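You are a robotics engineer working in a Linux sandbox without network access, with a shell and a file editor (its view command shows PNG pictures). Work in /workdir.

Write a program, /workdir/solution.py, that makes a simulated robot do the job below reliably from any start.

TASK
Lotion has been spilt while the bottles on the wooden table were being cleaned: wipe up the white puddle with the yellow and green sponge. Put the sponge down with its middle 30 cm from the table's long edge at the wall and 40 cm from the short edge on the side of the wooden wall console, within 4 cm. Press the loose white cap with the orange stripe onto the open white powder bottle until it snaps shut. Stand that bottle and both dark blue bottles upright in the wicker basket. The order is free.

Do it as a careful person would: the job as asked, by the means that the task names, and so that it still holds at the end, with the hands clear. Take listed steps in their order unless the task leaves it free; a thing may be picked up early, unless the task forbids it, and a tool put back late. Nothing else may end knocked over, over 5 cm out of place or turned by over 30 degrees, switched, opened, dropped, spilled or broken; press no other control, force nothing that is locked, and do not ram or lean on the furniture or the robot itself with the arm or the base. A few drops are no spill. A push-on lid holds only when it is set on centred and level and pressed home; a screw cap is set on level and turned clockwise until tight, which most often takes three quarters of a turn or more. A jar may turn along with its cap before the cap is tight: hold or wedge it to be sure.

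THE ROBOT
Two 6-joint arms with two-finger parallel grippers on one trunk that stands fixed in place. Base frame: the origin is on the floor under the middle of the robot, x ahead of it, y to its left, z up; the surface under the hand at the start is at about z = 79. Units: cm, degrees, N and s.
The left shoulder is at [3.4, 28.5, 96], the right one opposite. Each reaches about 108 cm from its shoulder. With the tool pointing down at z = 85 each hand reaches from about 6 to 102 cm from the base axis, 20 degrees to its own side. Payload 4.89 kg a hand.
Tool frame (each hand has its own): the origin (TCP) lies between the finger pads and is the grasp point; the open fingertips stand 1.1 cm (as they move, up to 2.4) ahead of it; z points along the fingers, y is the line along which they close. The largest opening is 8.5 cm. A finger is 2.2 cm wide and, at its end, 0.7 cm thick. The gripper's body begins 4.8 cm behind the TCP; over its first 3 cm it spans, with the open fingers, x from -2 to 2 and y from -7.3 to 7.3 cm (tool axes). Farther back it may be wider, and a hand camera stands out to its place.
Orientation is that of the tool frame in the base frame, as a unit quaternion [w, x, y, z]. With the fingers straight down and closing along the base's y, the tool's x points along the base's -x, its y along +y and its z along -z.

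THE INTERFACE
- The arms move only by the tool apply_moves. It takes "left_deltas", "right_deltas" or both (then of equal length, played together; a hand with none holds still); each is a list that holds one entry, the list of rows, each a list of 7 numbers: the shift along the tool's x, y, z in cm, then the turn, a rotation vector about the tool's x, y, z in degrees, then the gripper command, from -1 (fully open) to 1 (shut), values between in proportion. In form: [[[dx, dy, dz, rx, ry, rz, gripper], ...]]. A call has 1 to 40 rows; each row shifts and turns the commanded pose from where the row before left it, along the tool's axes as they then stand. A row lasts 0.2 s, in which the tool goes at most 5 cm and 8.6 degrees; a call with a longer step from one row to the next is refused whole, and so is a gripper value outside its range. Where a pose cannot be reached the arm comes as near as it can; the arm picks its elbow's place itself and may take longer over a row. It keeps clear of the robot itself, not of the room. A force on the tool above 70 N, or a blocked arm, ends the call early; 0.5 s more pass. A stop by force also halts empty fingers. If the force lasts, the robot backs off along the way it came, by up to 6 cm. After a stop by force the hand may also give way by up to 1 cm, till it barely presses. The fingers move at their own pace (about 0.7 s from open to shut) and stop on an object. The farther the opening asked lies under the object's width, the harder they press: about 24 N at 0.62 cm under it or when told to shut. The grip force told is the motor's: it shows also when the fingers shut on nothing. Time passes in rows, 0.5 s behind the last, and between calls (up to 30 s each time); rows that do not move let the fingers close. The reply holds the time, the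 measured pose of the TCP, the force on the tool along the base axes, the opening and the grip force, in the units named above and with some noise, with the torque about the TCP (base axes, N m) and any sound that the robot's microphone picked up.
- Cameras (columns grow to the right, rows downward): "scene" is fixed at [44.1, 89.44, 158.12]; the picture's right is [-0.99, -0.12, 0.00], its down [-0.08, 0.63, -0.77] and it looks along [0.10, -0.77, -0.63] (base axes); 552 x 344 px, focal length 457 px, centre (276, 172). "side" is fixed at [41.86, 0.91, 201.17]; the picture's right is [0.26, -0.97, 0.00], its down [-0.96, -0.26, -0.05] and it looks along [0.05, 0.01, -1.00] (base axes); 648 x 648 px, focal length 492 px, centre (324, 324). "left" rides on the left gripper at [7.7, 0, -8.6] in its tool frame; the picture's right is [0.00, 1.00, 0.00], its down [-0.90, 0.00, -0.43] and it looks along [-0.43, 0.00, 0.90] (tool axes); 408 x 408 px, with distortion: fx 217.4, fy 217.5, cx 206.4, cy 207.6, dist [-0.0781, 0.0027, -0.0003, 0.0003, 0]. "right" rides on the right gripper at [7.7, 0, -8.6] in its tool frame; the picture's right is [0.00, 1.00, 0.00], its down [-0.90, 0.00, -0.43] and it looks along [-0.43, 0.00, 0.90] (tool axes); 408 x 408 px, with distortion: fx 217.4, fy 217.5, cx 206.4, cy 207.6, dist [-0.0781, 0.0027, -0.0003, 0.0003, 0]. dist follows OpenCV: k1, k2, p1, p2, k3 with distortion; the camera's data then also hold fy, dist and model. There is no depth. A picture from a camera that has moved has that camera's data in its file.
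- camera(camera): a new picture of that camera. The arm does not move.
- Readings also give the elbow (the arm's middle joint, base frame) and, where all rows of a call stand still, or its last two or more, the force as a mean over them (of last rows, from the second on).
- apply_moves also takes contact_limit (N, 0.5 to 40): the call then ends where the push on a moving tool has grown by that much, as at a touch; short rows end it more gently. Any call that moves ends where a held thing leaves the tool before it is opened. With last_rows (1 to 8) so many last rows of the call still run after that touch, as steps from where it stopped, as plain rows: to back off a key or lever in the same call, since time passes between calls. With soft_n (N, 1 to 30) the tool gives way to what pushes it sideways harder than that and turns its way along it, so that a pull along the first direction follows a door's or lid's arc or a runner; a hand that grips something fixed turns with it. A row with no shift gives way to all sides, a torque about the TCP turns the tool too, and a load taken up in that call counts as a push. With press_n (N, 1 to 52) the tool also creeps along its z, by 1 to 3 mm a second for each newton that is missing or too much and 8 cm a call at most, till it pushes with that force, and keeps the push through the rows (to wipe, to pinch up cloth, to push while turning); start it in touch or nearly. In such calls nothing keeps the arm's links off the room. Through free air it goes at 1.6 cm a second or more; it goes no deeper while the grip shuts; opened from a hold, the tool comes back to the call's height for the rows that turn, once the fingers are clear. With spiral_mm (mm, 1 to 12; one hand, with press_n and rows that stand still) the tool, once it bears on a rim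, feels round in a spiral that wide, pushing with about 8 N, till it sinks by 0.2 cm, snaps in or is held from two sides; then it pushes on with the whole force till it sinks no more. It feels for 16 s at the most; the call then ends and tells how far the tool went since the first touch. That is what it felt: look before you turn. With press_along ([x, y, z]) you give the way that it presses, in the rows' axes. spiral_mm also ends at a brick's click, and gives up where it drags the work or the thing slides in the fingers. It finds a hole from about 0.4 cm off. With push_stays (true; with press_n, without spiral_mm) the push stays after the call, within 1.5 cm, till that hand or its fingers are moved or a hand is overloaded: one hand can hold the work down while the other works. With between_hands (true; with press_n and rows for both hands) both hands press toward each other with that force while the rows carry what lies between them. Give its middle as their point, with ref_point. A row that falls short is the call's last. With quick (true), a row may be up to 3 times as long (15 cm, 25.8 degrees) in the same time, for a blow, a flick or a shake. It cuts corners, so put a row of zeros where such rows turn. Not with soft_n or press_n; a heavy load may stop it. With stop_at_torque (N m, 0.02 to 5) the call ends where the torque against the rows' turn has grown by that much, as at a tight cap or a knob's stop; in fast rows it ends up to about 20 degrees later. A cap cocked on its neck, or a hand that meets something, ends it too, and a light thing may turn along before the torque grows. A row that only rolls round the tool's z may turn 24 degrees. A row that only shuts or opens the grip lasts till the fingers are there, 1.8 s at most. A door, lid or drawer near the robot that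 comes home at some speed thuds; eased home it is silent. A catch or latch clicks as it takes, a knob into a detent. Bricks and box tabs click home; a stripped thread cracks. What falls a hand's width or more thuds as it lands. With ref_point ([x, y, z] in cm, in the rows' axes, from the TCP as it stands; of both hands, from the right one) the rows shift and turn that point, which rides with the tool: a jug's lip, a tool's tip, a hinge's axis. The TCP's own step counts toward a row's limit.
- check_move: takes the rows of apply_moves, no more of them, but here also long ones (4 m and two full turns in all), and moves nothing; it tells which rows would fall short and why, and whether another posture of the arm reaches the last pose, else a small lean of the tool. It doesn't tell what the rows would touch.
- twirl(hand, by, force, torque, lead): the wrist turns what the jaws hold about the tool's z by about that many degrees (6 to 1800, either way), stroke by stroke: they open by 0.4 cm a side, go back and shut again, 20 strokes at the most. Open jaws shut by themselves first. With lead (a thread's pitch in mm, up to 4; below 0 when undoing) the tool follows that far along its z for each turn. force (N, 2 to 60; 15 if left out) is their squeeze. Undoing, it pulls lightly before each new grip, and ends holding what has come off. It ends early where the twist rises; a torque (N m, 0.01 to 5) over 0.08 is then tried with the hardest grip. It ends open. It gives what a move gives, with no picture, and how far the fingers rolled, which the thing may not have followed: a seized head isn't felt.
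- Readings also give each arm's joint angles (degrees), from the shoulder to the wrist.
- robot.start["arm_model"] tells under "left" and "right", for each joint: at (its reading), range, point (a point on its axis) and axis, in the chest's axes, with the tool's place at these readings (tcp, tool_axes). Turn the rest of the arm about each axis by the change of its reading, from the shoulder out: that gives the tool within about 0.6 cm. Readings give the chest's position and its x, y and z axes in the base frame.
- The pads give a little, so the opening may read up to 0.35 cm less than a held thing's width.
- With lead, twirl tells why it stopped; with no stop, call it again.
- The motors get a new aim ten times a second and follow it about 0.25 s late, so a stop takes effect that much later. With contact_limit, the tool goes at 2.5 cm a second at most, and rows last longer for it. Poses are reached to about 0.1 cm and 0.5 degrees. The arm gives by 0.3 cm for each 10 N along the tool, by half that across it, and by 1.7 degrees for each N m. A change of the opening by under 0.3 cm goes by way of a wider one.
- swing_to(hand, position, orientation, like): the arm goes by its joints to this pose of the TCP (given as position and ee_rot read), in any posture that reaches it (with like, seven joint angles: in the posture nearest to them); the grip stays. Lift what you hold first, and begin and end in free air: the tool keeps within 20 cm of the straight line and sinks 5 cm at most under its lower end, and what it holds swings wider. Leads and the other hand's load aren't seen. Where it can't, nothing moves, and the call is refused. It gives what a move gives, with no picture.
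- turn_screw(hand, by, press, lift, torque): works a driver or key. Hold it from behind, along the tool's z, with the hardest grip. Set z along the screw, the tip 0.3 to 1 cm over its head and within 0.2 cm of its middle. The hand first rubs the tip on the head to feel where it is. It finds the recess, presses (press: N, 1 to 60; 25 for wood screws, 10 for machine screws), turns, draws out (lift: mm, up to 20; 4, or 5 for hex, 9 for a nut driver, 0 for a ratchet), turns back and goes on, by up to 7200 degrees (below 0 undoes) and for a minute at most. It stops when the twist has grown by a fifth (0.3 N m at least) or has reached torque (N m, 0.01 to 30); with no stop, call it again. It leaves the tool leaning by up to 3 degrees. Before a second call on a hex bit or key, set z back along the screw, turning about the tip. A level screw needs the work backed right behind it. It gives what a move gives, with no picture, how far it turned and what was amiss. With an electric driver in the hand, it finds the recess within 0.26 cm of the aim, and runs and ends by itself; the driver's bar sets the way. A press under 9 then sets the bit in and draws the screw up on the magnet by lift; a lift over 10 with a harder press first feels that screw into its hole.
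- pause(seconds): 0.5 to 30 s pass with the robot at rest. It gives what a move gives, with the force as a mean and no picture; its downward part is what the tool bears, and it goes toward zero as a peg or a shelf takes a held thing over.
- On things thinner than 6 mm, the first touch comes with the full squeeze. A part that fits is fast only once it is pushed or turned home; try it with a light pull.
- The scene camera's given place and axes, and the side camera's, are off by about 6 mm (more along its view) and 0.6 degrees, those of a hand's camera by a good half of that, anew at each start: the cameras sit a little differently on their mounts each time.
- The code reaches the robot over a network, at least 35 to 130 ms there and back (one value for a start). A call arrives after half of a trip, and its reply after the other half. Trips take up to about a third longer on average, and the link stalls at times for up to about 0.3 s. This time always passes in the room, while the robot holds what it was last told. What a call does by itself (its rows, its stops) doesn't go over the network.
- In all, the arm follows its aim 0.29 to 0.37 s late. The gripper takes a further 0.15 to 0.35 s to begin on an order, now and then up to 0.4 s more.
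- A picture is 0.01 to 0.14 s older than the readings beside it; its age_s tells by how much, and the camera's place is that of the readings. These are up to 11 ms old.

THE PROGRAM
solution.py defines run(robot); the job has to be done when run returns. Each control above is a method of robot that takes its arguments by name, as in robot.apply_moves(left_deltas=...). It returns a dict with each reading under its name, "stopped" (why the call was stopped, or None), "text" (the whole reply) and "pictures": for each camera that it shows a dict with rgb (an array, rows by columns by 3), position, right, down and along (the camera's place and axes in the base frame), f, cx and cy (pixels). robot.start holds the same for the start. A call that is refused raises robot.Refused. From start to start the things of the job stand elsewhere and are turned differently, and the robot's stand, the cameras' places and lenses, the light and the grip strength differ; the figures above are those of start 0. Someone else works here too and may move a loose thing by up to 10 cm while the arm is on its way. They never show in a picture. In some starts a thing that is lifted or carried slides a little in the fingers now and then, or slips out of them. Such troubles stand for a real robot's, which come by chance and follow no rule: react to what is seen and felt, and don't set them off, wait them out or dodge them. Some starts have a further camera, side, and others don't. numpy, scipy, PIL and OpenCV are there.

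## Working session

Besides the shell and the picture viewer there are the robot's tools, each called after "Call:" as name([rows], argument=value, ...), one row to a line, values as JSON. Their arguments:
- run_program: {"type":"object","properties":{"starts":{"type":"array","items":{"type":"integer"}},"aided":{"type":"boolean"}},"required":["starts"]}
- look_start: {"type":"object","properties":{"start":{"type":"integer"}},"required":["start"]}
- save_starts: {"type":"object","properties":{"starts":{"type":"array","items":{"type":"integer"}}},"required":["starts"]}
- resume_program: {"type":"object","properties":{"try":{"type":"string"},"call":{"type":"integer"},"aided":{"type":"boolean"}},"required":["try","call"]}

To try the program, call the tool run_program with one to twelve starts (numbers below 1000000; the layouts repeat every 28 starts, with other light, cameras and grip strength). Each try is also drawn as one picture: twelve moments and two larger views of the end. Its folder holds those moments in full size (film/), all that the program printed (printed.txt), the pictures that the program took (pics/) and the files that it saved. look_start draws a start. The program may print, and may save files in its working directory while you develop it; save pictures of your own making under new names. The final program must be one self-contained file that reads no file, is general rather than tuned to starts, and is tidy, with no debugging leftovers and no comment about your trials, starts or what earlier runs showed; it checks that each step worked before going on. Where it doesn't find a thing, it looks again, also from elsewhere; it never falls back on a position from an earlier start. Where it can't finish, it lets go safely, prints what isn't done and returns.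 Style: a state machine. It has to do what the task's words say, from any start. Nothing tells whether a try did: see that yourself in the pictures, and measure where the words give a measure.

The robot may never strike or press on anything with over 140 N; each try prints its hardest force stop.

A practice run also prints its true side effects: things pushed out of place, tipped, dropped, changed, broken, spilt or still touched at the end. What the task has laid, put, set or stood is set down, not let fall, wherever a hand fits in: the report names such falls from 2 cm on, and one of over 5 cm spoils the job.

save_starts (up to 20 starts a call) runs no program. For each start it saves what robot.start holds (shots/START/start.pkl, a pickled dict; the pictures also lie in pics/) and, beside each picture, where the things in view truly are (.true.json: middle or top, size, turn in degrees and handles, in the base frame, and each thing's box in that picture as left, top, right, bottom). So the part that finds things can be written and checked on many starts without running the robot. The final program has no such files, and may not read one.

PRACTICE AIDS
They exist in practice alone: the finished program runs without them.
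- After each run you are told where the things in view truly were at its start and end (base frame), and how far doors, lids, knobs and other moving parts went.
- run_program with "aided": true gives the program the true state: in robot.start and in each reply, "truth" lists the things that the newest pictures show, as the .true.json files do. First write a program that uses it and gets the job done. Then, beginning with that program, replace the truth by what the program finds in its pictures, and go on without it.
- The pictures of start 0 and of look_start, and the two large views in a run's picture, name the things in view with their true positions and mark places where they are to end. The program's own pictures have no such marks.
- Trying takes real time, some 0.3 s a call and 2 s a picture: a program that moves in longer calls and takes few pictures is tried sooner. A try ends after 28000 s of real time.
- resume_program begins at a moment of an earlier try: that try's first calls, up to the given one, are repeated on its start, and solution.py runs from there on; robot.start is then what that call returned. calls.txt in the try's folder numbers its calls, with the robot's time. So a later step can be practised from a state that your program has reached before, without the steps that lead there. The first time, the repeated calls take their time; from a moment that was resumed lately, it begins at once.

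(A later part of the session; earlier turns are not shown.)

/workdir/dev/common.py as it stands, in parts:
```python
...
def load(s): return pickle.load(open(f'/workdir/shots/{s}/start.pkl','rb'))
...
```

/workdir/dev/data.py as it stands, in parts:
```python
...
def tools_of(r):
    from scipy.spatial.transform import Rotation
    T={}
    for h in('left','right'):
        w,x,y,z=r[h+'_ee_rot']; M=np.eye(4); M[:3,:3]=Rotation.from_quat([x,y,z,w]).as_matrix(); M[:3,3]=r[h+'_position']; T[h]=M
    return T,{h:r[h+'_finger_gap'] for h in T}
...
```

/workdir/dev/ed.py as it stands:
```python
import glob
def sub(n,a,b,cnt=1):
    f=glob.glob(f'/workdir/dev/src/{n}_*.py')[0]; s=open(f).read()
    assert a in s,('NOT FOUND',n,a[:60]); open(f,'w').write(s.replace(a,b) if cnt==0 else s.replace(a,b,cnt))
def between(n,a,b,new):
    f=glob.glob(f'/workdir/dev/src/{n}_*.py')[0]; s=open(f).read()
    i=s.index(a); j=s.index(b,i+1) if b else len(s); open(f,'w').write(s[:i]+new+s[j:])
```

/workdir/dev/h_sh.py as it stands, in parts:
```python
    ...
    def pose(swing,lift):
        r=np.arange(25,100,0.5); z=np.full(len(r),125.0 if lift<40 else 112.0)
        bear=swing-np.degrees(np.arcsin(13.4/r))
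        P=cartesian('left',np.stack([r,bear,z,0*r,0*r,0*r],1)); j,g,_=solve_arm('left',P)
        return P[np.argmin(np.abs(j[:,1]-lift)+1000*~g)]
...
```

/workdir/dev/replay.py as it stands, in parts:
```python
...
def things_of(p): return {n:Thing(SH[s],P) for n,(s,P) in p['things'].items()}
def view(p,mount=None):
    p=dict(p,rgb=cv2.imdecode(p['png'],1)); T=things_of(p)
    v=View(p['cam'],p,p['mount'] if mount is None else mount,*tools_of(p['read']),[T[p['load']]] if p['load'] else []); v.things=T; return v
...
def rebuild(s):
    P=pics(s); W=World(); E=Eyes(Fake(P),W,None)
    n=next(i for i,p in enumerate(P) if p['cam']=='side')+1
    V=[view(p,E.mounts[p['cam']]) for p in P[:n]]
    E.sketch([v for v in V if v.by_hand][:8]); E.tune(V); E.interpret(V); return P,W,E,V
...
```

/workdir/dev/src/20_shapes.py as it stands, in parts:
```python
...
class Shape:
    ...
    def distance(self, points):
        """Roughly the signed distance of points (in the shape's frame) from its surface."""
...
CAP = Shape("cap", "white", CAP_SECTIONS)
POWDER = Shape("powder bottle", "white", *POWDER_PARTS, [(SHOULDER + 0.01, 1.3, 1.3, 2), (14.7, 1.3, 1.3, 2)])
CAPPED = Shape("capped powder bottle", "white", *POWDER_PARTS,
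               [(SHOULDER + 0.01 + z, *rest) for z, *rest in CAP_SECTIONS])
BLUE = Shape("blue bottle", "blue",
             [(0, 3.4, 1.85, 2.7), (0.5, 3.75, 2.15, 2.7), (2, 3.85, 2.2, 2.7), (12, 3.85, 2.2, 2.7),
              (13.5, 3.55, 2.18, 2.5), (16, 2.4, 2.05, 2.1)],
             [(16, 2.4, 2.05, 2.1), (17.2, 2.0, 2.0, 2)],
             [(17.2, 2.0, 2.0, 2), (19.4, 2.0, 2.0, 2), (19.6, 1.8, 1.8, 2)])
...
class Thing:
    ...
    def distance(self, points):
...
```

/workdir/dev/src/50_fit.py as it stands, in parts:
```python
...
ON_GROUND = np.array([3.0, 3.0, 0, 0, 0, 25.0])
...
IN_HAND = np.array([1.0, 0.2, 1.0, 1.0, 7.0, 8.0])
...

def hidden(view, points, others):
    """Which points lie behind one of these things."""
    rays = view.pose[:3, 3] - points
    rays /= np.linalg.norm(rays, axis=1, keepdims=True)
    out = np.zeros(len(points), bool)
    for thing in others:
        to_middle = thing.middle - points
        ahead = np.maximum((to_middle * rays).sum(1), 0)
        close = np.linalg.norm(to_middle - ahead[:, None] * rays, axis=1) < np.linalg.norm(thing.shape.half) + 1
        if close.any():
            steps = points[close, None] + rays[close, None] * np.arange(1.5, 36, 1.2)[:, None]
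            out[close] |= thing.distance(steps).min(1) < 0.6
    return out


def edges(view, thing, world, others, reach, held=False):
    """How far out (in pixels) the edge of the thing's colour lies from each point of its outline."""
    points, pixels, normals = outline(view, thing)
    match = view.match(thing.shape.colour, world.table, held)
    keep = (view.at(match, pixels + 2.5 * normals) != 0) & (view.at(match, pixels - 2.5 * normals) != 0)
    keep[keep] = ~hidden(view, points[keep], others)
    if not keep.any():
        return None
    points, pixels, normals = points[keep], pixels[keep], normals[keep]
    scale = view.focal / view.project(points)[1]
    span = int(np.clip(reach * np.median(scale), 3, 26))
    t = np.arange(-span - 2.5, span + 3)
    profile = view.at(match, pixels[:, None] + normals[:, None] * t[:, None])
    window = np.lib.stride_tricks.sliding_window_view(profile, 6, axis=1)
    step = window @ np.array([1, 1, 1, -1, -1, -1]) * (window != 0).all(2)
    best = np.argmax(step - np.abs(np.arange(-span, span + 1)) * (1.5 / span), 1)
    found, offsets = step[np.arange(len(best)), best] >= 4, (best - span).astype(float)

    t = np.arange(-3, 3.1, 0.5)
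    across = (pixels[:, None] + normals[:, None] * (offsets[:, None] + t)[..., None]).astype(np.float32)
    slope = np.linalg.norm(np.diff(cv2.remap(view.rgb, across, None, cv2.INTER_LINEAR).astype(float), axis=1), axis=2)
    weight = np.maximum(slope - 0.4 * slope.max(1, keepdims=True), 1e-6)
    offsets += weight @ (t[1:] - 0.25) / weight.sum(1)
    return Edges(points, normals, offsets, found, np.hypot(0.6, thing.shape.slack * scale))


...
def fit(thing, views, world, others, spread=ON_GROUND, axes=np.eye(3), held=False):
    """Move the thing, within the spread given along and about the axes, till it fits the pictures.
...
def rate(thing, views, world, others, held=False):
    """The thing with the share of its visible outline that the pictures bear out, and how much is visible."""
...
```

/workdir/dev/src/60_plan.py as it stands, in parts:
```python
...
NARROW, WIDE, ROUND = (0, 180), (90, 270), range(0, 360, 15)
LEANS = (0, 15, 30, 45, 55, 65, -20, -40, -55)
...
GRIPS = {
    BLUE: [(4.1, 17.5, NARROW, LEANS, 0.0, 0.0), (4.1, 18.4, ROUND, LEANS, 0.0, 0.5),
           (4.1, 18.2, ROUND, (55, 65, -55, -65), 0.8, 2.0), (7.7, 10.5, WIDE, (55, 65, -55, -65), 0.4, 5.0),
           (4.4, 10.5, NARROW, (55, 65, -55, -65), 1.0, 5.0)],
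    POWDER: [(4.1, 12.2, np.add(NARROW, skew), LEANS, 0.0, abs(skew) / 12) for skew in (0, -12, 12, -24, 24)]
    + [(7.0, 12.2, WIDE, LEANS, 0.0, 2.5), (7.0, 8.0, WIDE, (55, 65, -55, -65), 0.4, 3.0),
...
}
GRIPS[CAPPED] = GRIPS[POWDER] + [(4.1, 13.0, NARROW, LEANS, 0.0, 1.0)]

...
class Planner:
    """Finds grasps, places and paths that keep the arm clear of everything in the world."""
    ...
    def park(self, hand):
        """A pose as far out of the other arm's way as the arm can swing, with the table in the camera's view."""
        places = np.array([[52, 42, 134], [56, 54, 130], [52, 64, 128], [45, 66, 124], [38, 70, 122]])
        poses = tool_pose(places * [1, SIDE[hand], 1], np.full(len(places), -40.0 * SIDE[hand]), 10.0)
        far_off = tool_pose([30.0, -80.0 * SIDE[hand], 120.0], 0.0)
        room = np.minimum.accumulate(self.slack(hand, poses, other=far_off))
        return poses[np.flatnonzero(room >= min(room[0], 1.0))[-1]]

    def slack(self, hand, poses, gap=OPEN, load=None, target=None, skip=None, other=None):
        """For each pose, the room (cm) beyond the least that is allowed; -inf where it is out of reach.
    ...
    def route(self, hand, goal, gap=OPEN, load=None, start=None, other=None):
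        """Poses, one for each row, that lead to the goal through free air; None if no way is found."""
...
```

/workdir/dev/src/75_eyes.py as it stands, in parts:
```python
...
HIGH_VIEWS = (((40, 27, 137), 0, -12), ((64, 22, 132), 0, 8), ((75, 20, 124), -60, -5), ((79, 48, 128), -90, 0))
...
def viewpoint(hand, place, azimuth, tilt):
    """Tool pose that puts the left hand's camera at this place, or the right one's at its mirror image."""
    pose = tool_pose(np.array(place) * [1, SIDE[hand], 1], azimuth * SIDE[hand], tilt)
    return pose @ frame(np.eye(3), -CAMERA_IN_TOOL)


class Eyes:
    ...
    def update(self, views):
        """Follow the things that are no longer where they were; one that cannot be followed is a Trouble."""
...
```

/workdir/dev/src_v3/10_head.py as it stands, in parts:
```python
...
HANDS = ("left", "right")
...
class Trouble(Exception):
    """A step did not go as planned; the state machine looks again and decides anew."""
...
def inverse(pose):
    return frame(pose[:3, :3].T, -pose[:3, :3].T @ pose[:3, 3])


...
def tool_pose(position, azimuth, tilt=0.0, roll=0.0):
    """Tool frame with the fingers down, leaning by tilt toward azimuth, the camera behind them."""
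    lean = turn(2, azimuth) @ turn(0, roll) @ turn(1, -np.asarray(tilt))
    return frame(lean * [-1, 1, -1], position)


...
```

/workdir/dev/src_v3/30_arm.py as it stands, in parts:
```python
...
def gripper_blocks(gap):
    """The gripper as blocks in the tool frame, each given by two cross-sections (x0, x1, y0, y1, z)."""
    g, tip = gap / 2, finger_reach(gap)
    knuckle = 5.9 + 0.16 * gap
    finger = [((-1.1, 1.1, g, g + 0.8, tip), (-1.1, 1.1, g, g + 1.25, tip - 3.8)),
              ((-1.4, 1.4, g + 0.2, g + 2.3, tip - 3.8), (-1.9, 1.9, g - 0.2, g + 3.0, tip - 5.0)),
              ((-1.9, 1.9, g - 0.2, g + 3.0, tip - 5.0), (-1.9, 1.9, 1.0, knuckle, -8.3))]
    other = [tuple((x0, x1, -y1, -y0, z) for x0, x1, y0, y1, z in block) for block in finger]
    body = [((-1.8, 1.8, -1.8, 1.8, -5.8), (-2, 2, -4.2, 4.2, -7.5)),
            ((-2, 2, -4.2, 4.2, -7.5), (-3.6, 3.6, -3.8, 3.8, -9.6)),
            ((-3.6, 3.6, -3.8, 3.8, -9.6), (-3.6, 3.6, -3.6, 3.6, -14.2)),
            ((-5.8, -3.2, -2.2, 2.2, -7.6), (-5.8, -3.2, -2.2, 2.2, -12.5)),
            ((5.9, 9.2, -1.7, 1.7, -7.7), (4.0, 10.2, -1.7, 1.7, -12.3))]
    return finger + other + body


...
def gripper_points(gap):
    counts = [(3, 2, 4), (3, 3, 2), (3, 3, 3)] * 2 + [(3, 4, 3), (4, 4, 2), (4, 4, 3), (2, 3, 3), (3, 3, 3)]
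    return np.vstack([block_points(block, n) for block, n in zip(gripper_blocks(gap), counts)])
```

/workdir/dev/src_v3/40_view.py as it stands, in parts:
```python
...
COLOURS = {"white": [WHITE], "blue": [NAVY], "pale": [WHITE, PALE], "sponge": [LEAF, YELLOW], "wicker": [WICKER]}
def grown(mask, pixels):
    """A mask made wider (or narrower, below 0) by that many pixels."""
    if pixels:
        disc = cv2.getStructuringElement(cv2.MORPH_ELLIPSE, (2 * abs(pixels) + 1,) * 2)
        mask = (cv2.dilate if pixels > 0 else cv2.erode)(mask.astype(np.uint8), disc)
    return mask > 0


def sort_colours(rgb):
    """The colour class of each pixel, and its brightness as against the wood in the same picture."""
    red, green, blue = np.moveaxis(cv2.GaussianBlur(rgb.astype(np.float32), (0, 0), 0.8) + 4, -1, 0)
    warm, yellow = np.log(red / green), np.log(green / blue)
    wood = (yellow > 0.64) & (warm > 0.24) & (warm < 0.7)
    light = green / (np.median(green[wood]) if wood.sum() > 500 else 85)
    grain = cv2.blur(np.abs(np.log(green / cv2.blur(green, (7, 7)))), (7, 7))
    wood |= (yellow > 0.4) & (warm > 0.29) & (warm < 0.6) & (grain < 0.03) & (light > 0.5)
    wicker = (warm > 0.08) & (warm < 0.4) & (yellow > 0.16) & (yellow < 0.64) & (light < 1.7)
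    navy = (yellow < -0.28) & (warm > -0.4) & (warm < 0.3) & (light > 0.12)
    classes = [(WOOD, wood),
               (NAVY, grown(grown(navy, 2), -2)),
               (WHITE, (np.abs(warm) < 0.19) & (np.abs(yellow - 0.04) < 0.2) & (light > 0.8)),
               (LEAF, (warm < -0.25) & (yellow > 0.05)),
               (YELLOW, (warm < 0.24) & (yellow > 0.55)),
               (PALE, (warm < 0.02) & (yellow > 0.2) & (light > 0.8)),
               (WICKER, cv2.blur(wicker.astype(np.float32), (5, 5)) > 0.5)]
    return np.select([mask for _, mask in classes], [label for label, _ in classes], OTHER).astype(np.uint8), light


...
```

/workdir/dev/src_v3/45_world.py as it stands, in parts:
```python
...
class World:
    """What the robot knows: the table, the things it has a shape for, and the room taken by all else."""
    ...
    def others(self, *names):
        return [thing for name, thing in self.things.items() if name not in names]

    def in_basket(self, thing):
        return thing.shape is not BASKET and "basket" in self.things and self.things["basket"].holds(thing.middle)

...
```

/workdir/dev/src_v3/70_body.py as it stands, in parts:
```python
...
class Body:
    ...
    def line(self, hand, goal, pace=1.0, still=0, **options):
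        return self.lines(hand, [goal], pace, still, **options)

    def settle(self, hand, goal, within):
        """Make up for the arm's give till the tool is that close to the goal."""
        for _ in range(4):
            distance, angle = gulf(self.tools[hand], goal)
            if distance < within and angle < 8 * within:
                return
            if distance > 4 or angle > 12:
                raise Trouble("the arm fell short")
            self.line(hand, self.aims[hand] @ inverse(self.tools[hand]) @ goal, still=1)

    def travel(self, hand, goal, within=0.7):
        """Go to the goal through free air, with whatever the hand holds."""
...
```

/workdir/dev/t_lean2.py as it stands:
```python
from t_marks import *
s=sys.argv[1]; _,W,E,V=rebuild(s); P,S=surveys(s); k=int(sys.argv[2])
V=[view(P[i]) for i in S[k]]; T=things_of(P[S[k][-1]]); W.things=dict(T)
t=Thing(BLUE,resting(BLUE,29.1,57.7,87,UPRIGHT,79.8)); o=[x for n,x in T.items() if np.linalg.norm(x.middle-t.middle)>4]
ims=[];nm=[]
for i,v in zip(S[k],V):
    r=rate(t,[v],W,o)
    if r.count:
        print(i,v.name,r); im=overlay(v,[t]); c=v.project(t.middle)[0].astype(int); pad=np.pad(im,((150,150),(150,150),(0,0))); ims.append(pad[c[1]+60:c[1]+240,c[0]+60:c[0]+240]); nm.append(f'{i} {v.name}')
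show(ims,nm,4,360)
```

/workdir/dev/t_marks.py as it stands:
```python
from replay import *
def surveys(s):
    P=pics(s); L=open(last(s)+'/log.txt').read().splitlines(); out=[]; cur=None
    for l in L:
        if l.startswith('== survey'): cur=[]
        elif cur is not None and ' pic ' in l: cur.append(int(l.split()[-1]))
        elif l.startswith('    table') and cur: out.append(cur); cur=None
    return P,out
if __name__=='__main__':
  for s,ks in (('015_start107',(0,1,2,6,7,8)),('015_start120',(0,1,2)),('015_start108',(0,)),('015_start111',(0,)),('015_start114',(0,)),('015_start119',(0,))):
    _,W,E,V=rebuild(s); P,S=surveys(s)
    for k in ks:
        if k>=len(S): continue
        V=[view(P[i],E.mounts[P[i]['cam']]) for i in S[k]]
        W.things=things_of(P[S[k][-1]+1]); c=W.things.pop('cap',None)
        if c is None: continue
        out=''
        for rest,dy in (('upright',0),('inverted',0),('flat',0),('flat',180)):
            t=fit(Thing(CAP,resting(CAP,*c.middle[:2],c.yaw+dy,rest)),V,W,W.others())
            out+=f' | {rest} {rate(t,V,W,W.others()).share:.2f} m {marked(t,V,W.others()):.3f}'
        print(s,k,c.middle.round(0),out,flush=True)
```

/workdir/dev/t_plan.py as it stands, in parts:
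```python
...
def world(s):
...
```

```bash
cd /workdir/dev; sed -n 512,542p ../runs/019_start303/log.txt | cut -c1-170; sed -n 705,717p ../runs/019_start303/log.txt | cut -c1-170; sed -e 's/t=Thing(BLUE,resting(BLUE,29.1,57.7,87,UPRIGHT,79.8))/t=Thing(BLUE,resting(BLUE,*map(float,sys.argv[3:6]),UPRIGHT,79.8))/' -e 's/print(i,v.name,r)/print(i,v.name,r[1:])/' -e 's/nm.append(f.{i} {v.name}.)/nm.append(f"{i} {v.name}"); ims.append(np.pad(PAL[v.colours],((150,150),(150,150),(0,0)))[c[1]+60:c[1]+240,c[0]+60:c[0]+240]); nm.append("")/' -i t_lean2.py; python t_lean2.py 019_start303 9 31.1 48.0 105
```

```text
   plan blue bottle put left 0.5 [71.0, 30.0, 0.0] 4.1
== take blue bottle
371 722.8 l 21 [78.1, 7.71, 102.44] F [-0.6, 0.9, 0.1] gap 6.86 0.0   
372 pic scene 159
373 pic side 160
374 pic left 161
    close [0.9, 190.0]
    blue bottle [79.1, 11.1, 88.8] yaw 70 lean 0.0 err [0.03, 0.14, 0.0] yaw -0 truetilt 0
375 724.4 l 2 [78.27, 8.56, 101.17] F [-0.2, -0.6, 0.2] gap 6.86 0.1   
376 727.8 l 13 [79.21, 11.16, 96.24] F [-0.1, -0.2, 0.1] gap 6.86 0.0 {'contact_limit': 6}  
377 729.0 l 2 [79.08, 11.07, 96.53] F [-0.3, 0.4, 0.0] gap 6.86 0.1   
378 pic left 162
379 731.1 l 1 [79.08, 11.06, 96.54] F [0.23, 0.1, 0.2] gap 4.07 25.0   
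== put blue bottle
380 732.8 l 5 [79.13, 10.98, 99.46] F [-0.1, 0.8, -4.0] gap 4.07 25.2   
381 741.1 l 37 [31.37, 48.14, 111.09] F [0.4, -0.7, -3.9] gap 4.07 24.7   
382 pic scene 163
383 pic side 164
384 pic left 165
    load 0.76
    blue bottle [31.3, 48.1, 103.1] yaw 107 lean 0.1 err [-0.08, 0.0, -0.26] yaw 1 truetilt 0
385 742.4 l 1 [31.48, 48.27, 111.27] F [0.6, -0.4, -3.7] gap 4.07 25.0   
386 749.4 l 32 [31.28, 48.19, 97.37] F [-0.1, 0.3, -2.6] gap 4.07 24.9 {'contact_limit': 3.5} stopped in row 31 (left hand): the force on the tool changed by as much as w
387 750.9 l 1 [31.27, 48.13, 97.36] F [0.23, 0.02, -0.64] gap 6.83 0.1   
388 752.2 l 3 [31.27, 48.13, 97.36] F [-0.25, -0.08, -0.06] gap 6.83 0.0   
389 754.3 l 7 [32.08, 44.66, 103.29] F [0.2, 0.5, -0.8] gap 6.83 0.1   
390 pic scene 166
391 pic side 167
392 pic left 168
    close [0.69, 193.0]
    blue bottle [31.0, 48.2, 89.6] yaw 102 lean 0.0 err [-0.1, 0.21, 0.0] yaw -3 truetilt 0
517 pic left 221
518 pic right 222
519 pic scene 223
520 pic side 224
    basket [28.7, 48.3, 84.5] yaw 90 lean 0.0 err [0.12, -0.03, 0.0] yaw 0 truetilt 0
    blue bottle MISSING
    other blue bottle [28.7, 38.6, 89.6] yaw 179 lean 0.0 err [-0.1, 0.01, -0.0] yaw -1 truetilt 0
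    powder bottle [63.6, -0.2, 87.6] yaw 31 lean 0.0 err [-0.02, -0.13, 0.05] yaw -0 truetilt 0
    green bottle [83.6, 31.2, 88.4] yaw 90 lean 0.0 
    sponge [69.8, -24.2, 80.6] yaw 180 lean 0.0 err [0.11, -0.05, 0.0] yaw 0 truetilt None
    table [59.75, 10.75] spill 0 ['scene', 'side'] {'left': [0.0, 0.2, 0.7, -0.2, 0.7, 0.1], 'right': [0.2, -0.2, 0.2, -0.1, -0.1, -0.2]}
== survey 
521 969.0 l 13 [41.68, 35.82, 130.02] F [-0.1, 0.2, 0.1] gap 8.51 0.1   
212 left (np.float64(0.7407407407407407), 76)
220 right (np.float64(0.6153846153846154), 8)
221 left (np.float64(0.23076923076923078), 21)
223 scene (np.float64(0.5789473684210527), 52)
224 side (np.float64(0.0), 12)
```

View /workdir/dev/m1.png

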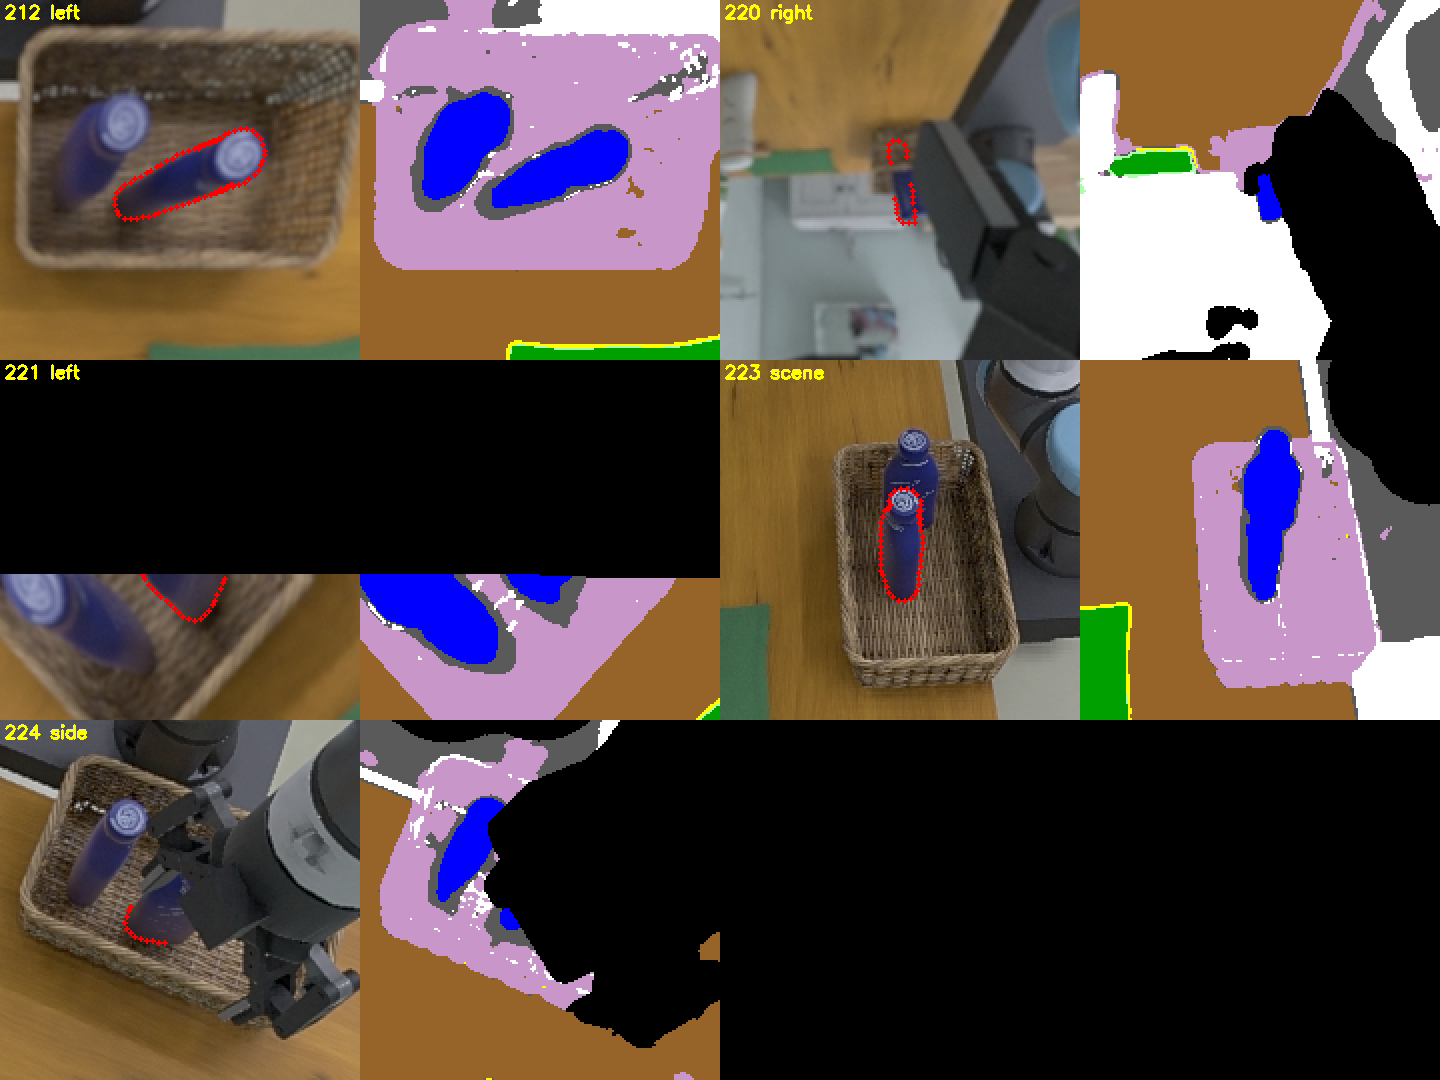

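```bash
cd /workdir/dev; cat > t_eval.py <<'E'
"ratings and fit errors of known things on logged pictures (surveys' last, close looks, loads)"
from t_marks import *
import collections
st=collections.defaultdict(list)
def tr(P,idx,t):
    size={BLUE:7.7,POWDER:7.3,CAPPED:7.3,CAP:7.0}.get(t.shape); m=t.pose[:3,3]+t.pose[:3,2]*{BLUE:9.4,CAPPED:7.35}.get(t.shape,t.shape.half[2])
    c=[x for i in idx for x in (P[i]['truth'] or []) if 'centre' in x and x.get('size',[0])[0]==size]
    if not c: return None
    x=min(c,key=lambda x:np.linalg.norm(m-x['centre'])); e=np.linalg.norm((m-x['centre'])[:2]); return e if e<3 else None
for s in sys.argv[1:]:
    _,W,E,V=rebuild(s); P,S=surveys(s); ins={i for x in S for i in x}
    groups=[('survey',S[-1])]+[('look',[i-2,i-1,i]) for i in range(2,len(P)) if i not in ins and P[i]['cam'] in HANDS and P[i-1]['cam']=='side']
    for kind,idx in groups:
        V=[view(P[i]) for i in idx]; T=things_of(P[idx[-1]]); W.things=dict(T); ld=P[idx[-1]]['load']
        for n,t in T.items():
            if t.shape not in (BLUE,POWDER,CAPPED,CAP): continue
            o=W.others(n)
            if n==ld:
                tool=tools_of(P[idx[-1]]['read'])[0][P[idx[-1]]['cam']]; ac=np.cross(tool[:3,1],t.pose[:3,2])
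                f=fit(t,V,W,o,IN_HAND,np.stack([ac/np.linalg.norm(ac),tool[:3,1],t.pose[:3,2]],1),held=True); r=rate(f,V,W,o,held=True); k='load'
            else:
                if kind=='look' and np.linalg.norm(t.middle-V[-1].pose[:3,3])>32: continue
                f=fit(t,V,W,o,ON_GROUND/4); r=rate(f,V,W,o); k=kind+('-basket' if W.in_basket(t) else '')
            if r.count>=25: st[k,t.shape.name].append((r.share,tr(P,idx,f) or np.nan))
for k,v in sorted(st.items()):
    v=np.array(v); print(k,len(v),'share mean %.2f min %.2f'%(v[:,0].mean(),v[:,0].min()),'err mean %.2f max %.2f'%(np.nanmean(v[:,1]),np.nanmax(v[:,1])) if np.isfinite(v[:,1]).any() else '')
E
R="019_start303 019_start306 019_start312 019_start326 019_start313 019_start317 019_start305 019_start314 019_start327 019_start320 019_start323"; time python t_eval.py $R 2>&1 | grep -v Warn
```

```text
('load', 'blue bottle') 22 share mean 0.88 min 0.74 err mean 0.10 max 0.24
('load', 'cap') 11 share mean 0.82 min 0.67 err mean 0.08 max 0.13
('load', 'capped powder bottle') 4 share mean 0.93 min 0.92 err mean 0.10 max 0.16
('load', 'powder bottle') 8 share mean 0.89 min 0.80 err mean 0.14 max 0.52
('look', 'blue bottle') 71 share mean 0.88 min 0.67 err mean 0.11 max 0.27
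('look', 'cap') 13 share mean 0.83 min 0.73 err mean 0.12 max 0.36
('look', 'capped powder bottle') 18 share mean 0.93 min 0.84 err mean 0.10 max 0.19
('look', 'powder bottle') 13 share mean 0.93 min 0.88 err mean 0.06 max 0.12
('look-basket', 'blue bottle') 48 share mean 0.85 min 0.60 err mean 0.12 max 0.24
('look-basket', 'capped powder bottle') 28 share mean 0.90 min 0.77 err mean 0.07 max 0.15
('look-basket', 'powder bottle') 22 share mean 0.90 min 0.77 err mean 0.10 max 0.46
('survey', 'capped powder bottle') 1 share mean 0.97 min 0.97 err mean 0.09 max 0.09
('survey-basket', 'blue bottle') 21 share mean 0.85 min 0.65 err mean 0.10 max 0.23
('survey-basket', 'capped powder bottle') 10 share mean 0.93 min 0.89 err mean 0.07 max 0.14
real	1m17.180s
user	1m17.090s
sys	0m0.674s
```

```bash
cd /workdir/dev; cat > e2.py <<'E'
from ed import *
between(50,"def hidden(","def edges(",'''def hidden(view, points, others, colour=None):
    """Which points lie behind one of these things, or in front of one that has this colour too."""
    rays = view.pose[:3, 3] - points
    rays /= np.linalg.norm(rays, axis=1, keepdims=True)
    out = np.zeros(len(points), bool)
    for thing in others:
        first = -36 if colour and COLOURS[colour][0] in COLOURS[thing.shape.colour] else 1.5
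        to_middle = thing.middle - points
        ahead = np.maximum((to_middle * rays).sum(1), first)
        close = np.linalg.norm(to_middle - ahead[:, None] * rays, axis=1) < np.linalg.norm(thing.shape.half) + 1
        if close.any():
            steps = points[close, None] + rays[close, None] * np.arange(first, 36, 1.2)[:, None]
            out[close] |= thing.distance(steps).min(1) < 0.6
    return out


''')
sub(50,"keep[keep] = ~hidden(view, points[keep], others)","keep[keep] = ~hidden(view, points[keep], others, thing.shape.colour)")
sub(40,'''    navy = (yellow < -0.28) & (warm > -0.4) & (warm < 0.3) & (light > 0.12)
''','''    bluish = (yellow < -0.04) & (warm > -0.4) & (warm < 0.3) & (light > 0.12)
    navy = bluish & (yellow < -0.28)
    navy |= bluish & (warm > 0.04) & (light < 0.8) & grown(navy, 8)
''')
E
python e2.py;  R="019_start303 019_start306 019_start312 019_start326 019_start313 019_start317 019_start305 019_start314 019_start327 019_start320 019_start323"; (time python t_eval.py $R 2>&1 | grep -v Warn) & python t_lean2.py 019_start303 9 31.1 48.0 105; wait
```

```text
212 left (np.float64(0.8641975308641975), 76)
220 right (np.float64(0.6428571428571429), 9)
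221 left (np.float64(0.7307692307692307), 21)
223 scene (np.float64(0.84375), 27)
224 side (np.float64(0.7058823529411765), 12)
('load', 'blue bottle') 22 share mean 0.91 min 0.85 err mean 0.10 max 0.17
('load', 'cap') 10 share mean 0.84 min 0.74 err mean 0.08 max 0.13
('load', 'capped powder bottle') 4 share mean 0.93 min 0.92 err mean 0.10 max 0.16
('load', 'powder bottle') 8 share mean 0.89 min 0.80 err mean 0.14 max 0.52
('look', 'blue bottle') 71 share mean 0.91 min 0.64 err mean 0.10 max 0.29
('look', 'cap') 13 share mean 0.83 min 0.73 err mean 0.12 max 0.36
('look', 'capped powder bottle') 18 share mean 0.94 min 0.92 err mean 0.10 max 0.20
('look', 'powder bottle') 13 share mean 0.93 min 0.88 err mean 0.06 max 0.12
('look-basket', 'blue bottle') 48 share mean 0.92 min 0.83 err mean 0.11 max 0.32
('look-basket', 'capped powder bottle') 28 share mean 0.90 min 0.77 err mean 0.07 max 0.15
('look-basket', 'powder bottle') 22 share mean 0.90 min 0.77 err mean 0.10 max 0.46
('survey', 'capped powder bottle') 1 share mean 0.97 min 0.97 err mean 0.09 max 0.09
('survey-basket', 'blue bottle') 21 share mean 0.92 min 0.82 err mean 0.09 max 0.25
('survey-basket', 'capped powder bottle') 10 share mean 0.93 min 0.89 err mean 0.07 max 0.14
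real	1m17.388s
user	1m17.692s
sys	0m0.485s
```

View /workdir/dev/m1.png

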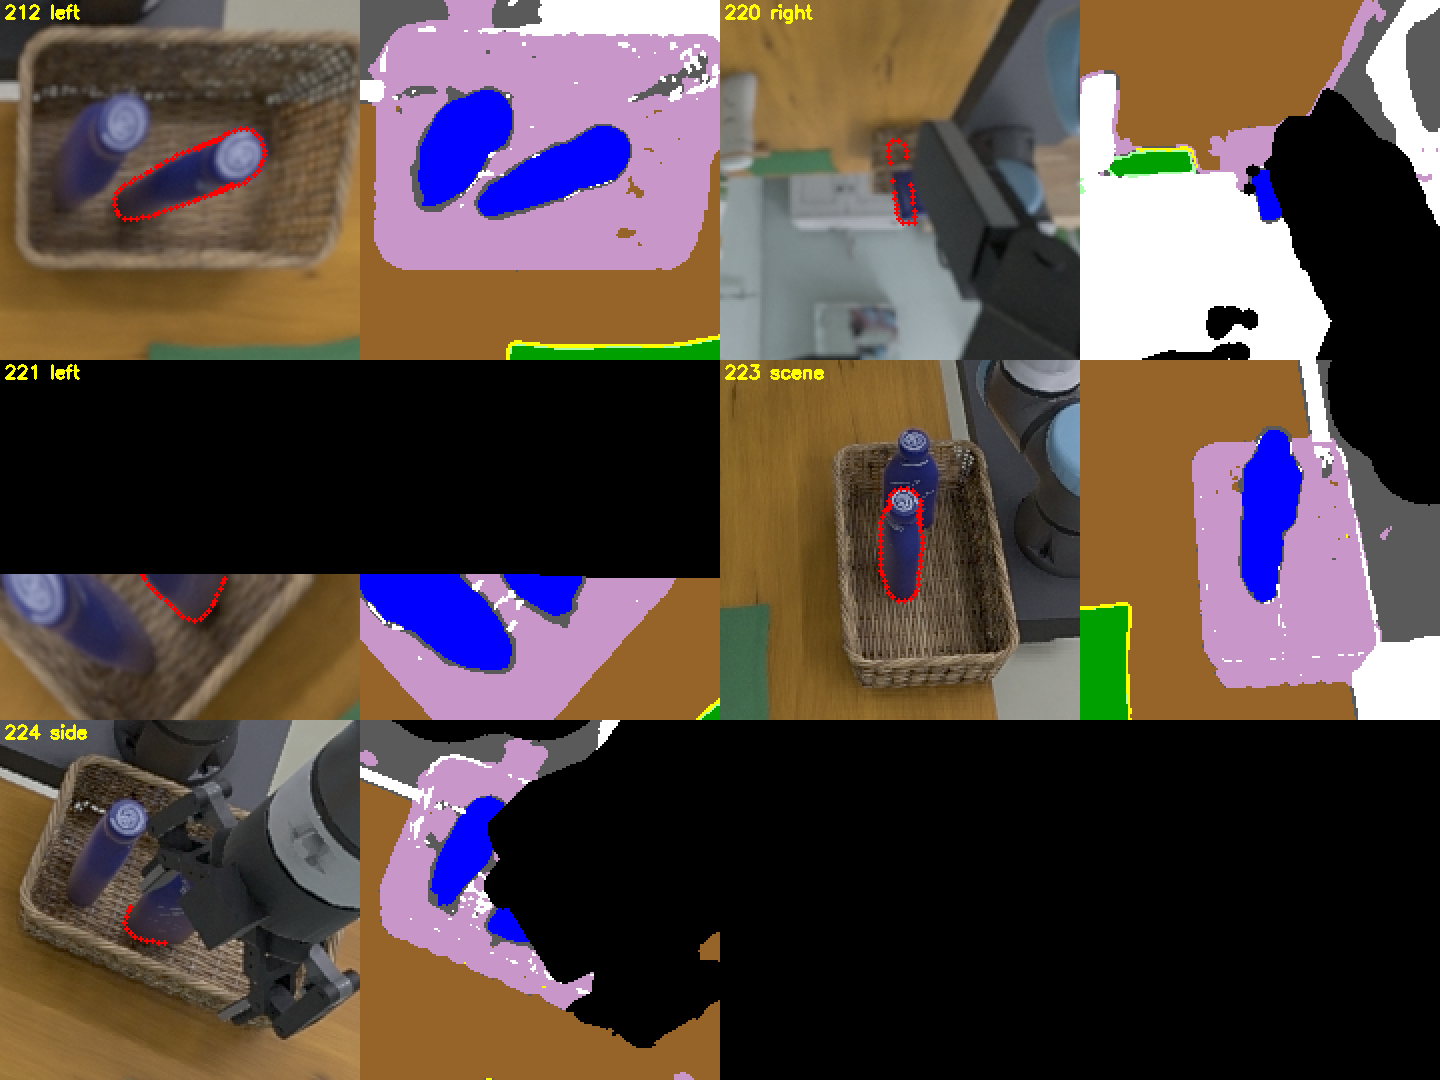

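```bash
cd /workdir/dev; cat > e3.py <<'E'
from ed import *
sub(30,'''            ((5.9, 9.2, -1.7, 1.7, -7.7), (4.0, 10.2, -1.7, 1.7, -12.3))]
    return finger + other + body''','''            ((5.9, 9.2, -1.7, 1.7, -7.7), (4.0, 10.2, -1.7, 1.7, -12.3)),
            ((-2, 2, -2.2, 2.2, -4.8), (-2, 2, -2.2, 2.2, -5.8))]
    return finger + other + body''')
sub(30,'''    counts = [(3, 2, 4), (3, 3, 2), (3, 3, 3)] * 2 + [(3, 4, 3), (4, 4, 2), (4, 4, 3), (2, 3, 3), (3, 3, 3)]''',
'''    counts = [(3, 2, 4), (3, 3, 2), (3, 3, 3)] * 2 + [(3, 4, 2), (4, 4, 2), (4, 4, 3), (2, 3, 3), (3, 3, 3), (5, 3, 1)]''')
sub(60,'''GRIPS[CAPPED] = GRIPS[POWDER] + [(4.1, 13.0, NARROW, LEANS, 0.0, 1.0)]''',
'''GRIPS[CAPPED] = [(width, 13.4 if height > 10 else height, azimuths, tilts, back + more, cost + more)
                 for width, height, azimuths, tilts, back, cost in GRIPS[POWDER] for more in (0.0, 0.8)]''')
sub(70,'''            if distance > 4 or angle > 12:
                raise Trouble("the arm fell short")
            self.line(hand, self.aims[hand] @ inverse(self.tools[hand]) @ goal, still=1)
''','''            if distance > 4 or angle > 12:
                raise Trouble("the arm fell short")
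            if self.line(hand, self.aims[hand] @ inverse(self.tools[hand]) @ goal, still=1, contact_limit=6):
                raise Trouble("the %s hand met something" % hand)
''')
sub(60,"[[52, 42, 134], [56, 54, 130],","[[52, 36, 134], [52, 42, 134], [56, 54, 130],")
E
python e3.py; cat > t_park.py <<'E'
from t_plan import *
for s in range(28):
    W=world(s); P=Planner(W,{})
    places = np.array([[52, 36, 134],[52, 42, 134], [56, 54, 130], [52, 64, 128], [45, 66, 124], [38, 70, 122]])
    poses = tool_pose(places.astype(float), np.full(len(places), -40.0), 10.0)
    print(s,P.slack('left',poses,other=tool_pose([30.0, -80.0, 120.0], 0.0)).round(1))
W=World();P=Planner(W,{}); print(P.slack('left',poses,other=tool_pose([30.0, -80.0, 120.0], 0.0)).round(1))
S=np.array([np.append(d['left_position'],d['right_position']) for d in (pickle.load(open(f,'rb')) for f in glob.glob('/workdir/shots/*/start.pkl'))])
print(len(S),S.min(0),S.max(0),S.std(0).round(1)); print(np.round(S).astype(int).tolist())
E
python t_park.py
```

```text
0 [4.2 4.2 4.2 4.2 4.2 4.2]
1 [4.2 4.2 4.2 4.2 4.2 4.2]
2 [4.2 4.2 4.2 4.2 4.2 4.2]
3 [ 4.2  4.2  3.8  1.5  0.1 -1.2]
4 [4.2 4.2 4.2 4.2 4.2 4.2]
5 [4.2 4.2 4.2 4.2 4.2 4.2]
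6 [4.2 4.2 4.2 4.2 4.2 3.1]
7 [4.2 4.2 3.6 3.3 3.5 4.2]
8 [ 4.2  4.2  2.3 -0.2 -1.5 -2.1]
9 [4.2 4.2 4.2 2.2 1.2 0.5]
10 [4.2 4.2 4.2 3.1 2.8 3.6]
11 [4.2 4.2 4.2 4.2 4.2 4.2]
12 [4.2 4.2 4.2 4.2 4.2 4.2]
13 [4.2 4.2 4.2 4.2 3.1 2.1]
14 [4.2 4.2 4.2 4.2 4.2 4.2]
15 [4.2 4.2 4.2 3.  2.2 1.6]
16 [4.2 4.2 4.2 4.2 4.2 4.2]
17 [ 4.2  4.   1.7 -0.3 -1.1 -0.8]
18 [4.2 4.2 4.2 4.2 4.2 4.2]
19 [4.2 4.2 4.2 4.2 4.2 4.2]
20 [4.2 4.2 4.2 4.2 4.2 4. ]
21 [4.2 4.2 4.2 4.2 3.9 3.8]
22 [ 4.2  3.9  1.9  0.5  0.  -0.2]
23 [ 2.3  0.6 -1.3 -2.6 -2.9 -2.8]
24 [4.2 4.2 4.2 4.2 4.2 4.2]
25 [4.2 4.2 4.2 3.2 3.1 4. ]
26 [4.2 4.2 4.2 4.2 4.2 4.2]
27 [4.2 2.9 1.4 1.1 1.9 3.8]
[ 1.3 -0.1 -1.6 -2.3 -2.4 -2.3]
42 [ 44.07   7.32 112.57  37.64 -35.71 112.98] [ 64.54  47.82 123.36  58.55  -5.48 123.23] [4.5 7.8 2.8 5.1 7.8 2.9]
[[65, 38, 113, 38, -6, 121], [63, 48, 115, 38, -7, 122], [54, 16, 117, 56, -24, 116], [48, 29, 118, 47, -9, 116], [51, 24, 120, 50, -25, 118], [56, 24, 117, 52, -22, 118], [53, 17, 116, 50, -26, 121], [46, 13, 121, 58, -25, 117], [57, 24, 114, 50, -26, 121], [57, 34, 119, 53, -18, 117], [53, 17, 117, 48, -30, 123], [49, 28, 119, 53, -18, 118], [54, 13, 113, 53, -35, 113], [45, 14, 121, 57, -36, 115], [57, 26, 118, 52, -22, 114], [49, 28, 122, 52, -20, 120], [52, 22, 119, 53, -27, 116], [44, 18, 123, 49, -27, 122], [56, 27, 117, 49, -26, 114], [50, 25, 117, 52, -21, 117], [54, 17, 114, 50, -25, 120], [52, 20, 119, 51, -23, 122], [47, 7, 118, 49, -34, 113], [51, 32, 115, 38, -10, 123], [48, 29, 120, 38, -5, 119], [45, 14, 123, 45, -16, 123], [53, 19, 117, 50, -26, 116], [49, 27, 122, 46, -11, 118], [48, 29, 117, 53, -18, 119], [52, 20, 116, 50, -26, 117], [46, 13, 119, 59, -31, 113], [52, 37, 123, 45, -14, 119], [51, 23, 118, 58, -29, 115], [54, 14, 115, 55, -32, 116], [52, 21, 121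, 54, -34, 116], [54, 15, 115, 48, -29, 118], [60, 29, 113, 54, -16, 116], [52, 21, 117, 50, -24, 122], [51, 23, 121, 50, -25, 119], [55, 22, 116, 51, -22, 122], [53, 18, 117, 50, -25, 116], [53, 19, 120, 56, -25, 120]]
```

```bash
cd /workdir/dev; python - <<'E'
from ed import *
sub(60,"room >= min(room[0], 1.0)","room >= min(room[0], 0.5)")
E
cat > t_start2.py <<'E'
from replay import *
rng=np.random.default_rng(1); bad=0
for k in range(300):
    y=rng.uniform(-14,24); L=np.array([rng.uniform(40,68),y+rng.uniform(12,32),rng.uniform(110,126)]); R=np.array([rng.uniform(34,62),y-rng.uniform(14,30),rng.uniform(110,126)])
    W=World(); T={'left':tool_pose(L,0.),'right':tool_pose(R,0.)}; P=Planner(W,T); out=[]
    s0=[round(P.slack(h,T[h][None])[0],1) for h in HANDS]
    for h in HANDS:
        g=P.park(h); r=P.route(h,g); out.append(None if r is None else len(r))
        if r is not None: T[h]=g
    if None in out or max(out)>30: bad+=1; print(L.round(),R.round(),s0,out,flush=True)
print(bad)
T.update({h:P.park(h) for h in HANDS})
for sh in ([0, 0, 0], [-4, 9, 3], [-3, -7, -2]):
  for h in HANDS:
    for pl,az,t in HIGH_VIEWS:
        p=viewpoint(h,np.add(pl,sh),az,t); r=P.route(h,p); print(h,sh,P.slack(h,p[None]).round(1),r is not None and len(r),end='; ')
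        if r is not None: T[h]=p
    r=P.route(h,P.park(h)); print(r is not None and len(r)); T[h]=P.park(h)
E
python t_start2.py & python t_plan.py 23 26 3 8 17 22; wait
```

```text
0
left [0, 0, 0] [4.7] 11; left [0, 0, 0] [5.8] 10; left [0, 0, 0] [6.1] 12; left [0, 0, 0] [2.9] 10; 14
right [0, 0, 0] [4.7] 11; right [0, 0, 0] [5.8] 10; right [0, 0, 0] [6.1] 12; right [0, 0, 0] [2.9] 10; 14
left [-4, 9, 3] [1.9] 12; left [-4, 9, 3] [4.1] 11; left [-4, 9, 3] [5.8] 12; left [-4, 9, 3] [1.3] 11; 15
right [-4, 9, 3] [1.9] 12; right [-4, 9, 3] [4.1] 11; right [-4, 9, 3] [5.8] 12; right [-4, 9, 3] [1.3] 11; 15
left [-3, -7, -2] [6.1] 11; left [-3, -7, -2] [6.1] 10; left [-3, -7, -2] [4.6] 12; left [-3, -7, -2] [4.] 10; 12
right [-3, -7, -2] [6.1] 11; right [-3, -7, -2] [6.1] 10; right [-3, -7, -2] [4.6] 12; right [-3, -7, -2] [4.] 10; 12
23  ca l c0.4+0.0 t-0 w4; po l c0.1+2.4 t15 w4; ot r c0.4+2.5 t30 w4; sp r c0.1+0.0 t-0 w6; bl* l c0.2+0.1 t-0 w4; bl* l c0.0+0.1 t-0 w4; bl* l c0.0+0.1 t-0 w4; ['standing the blue bottle in the basket'] 37
26  ca l c2.5+0.2 t15 w4; po l c3.7+0.1 t15 w4; ot l c1.2+0.4 t45 w4; bl l c0.0+0.4 t-0 w4; sp r c0.1+0.0 t-0 w6;  3
3  po l c0.1+0.9 t15 w4; ca l c0.1+0.1 t-0 w4; bl l c0.6+0.5 t15 w4; ot r c0.8+2.5 t30 w4; sp r c0.2+0.0 t-0 w6;  4
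8  po l c0.2+0.1 t-0 w4; ca l c0.1+0.1 t-0 w4; bl l c0.2+0.5 t15 w4; ot r c0.1+1.3 t15 w4; sp r c0.1+0.0 t-0 w6;  5
17  po l c0.1+0.0 t-0 w4; ca l c0.1+0.0 t-0 w4; ot r c0.8+0.6 t45 w4; bl l c0.9+0.8 t30 w4; sp r c0.0+0.0 t-0 w6;  5
22  po l c0.0+0.1 t-0 w4; ca l c2.5+0.1 t-0 w4; bl l c0.1+0.4 t-0 w4; ot r c0.6+2.4 t15 w4; sp r c0.2+0.0 t-0 w6;  5
```

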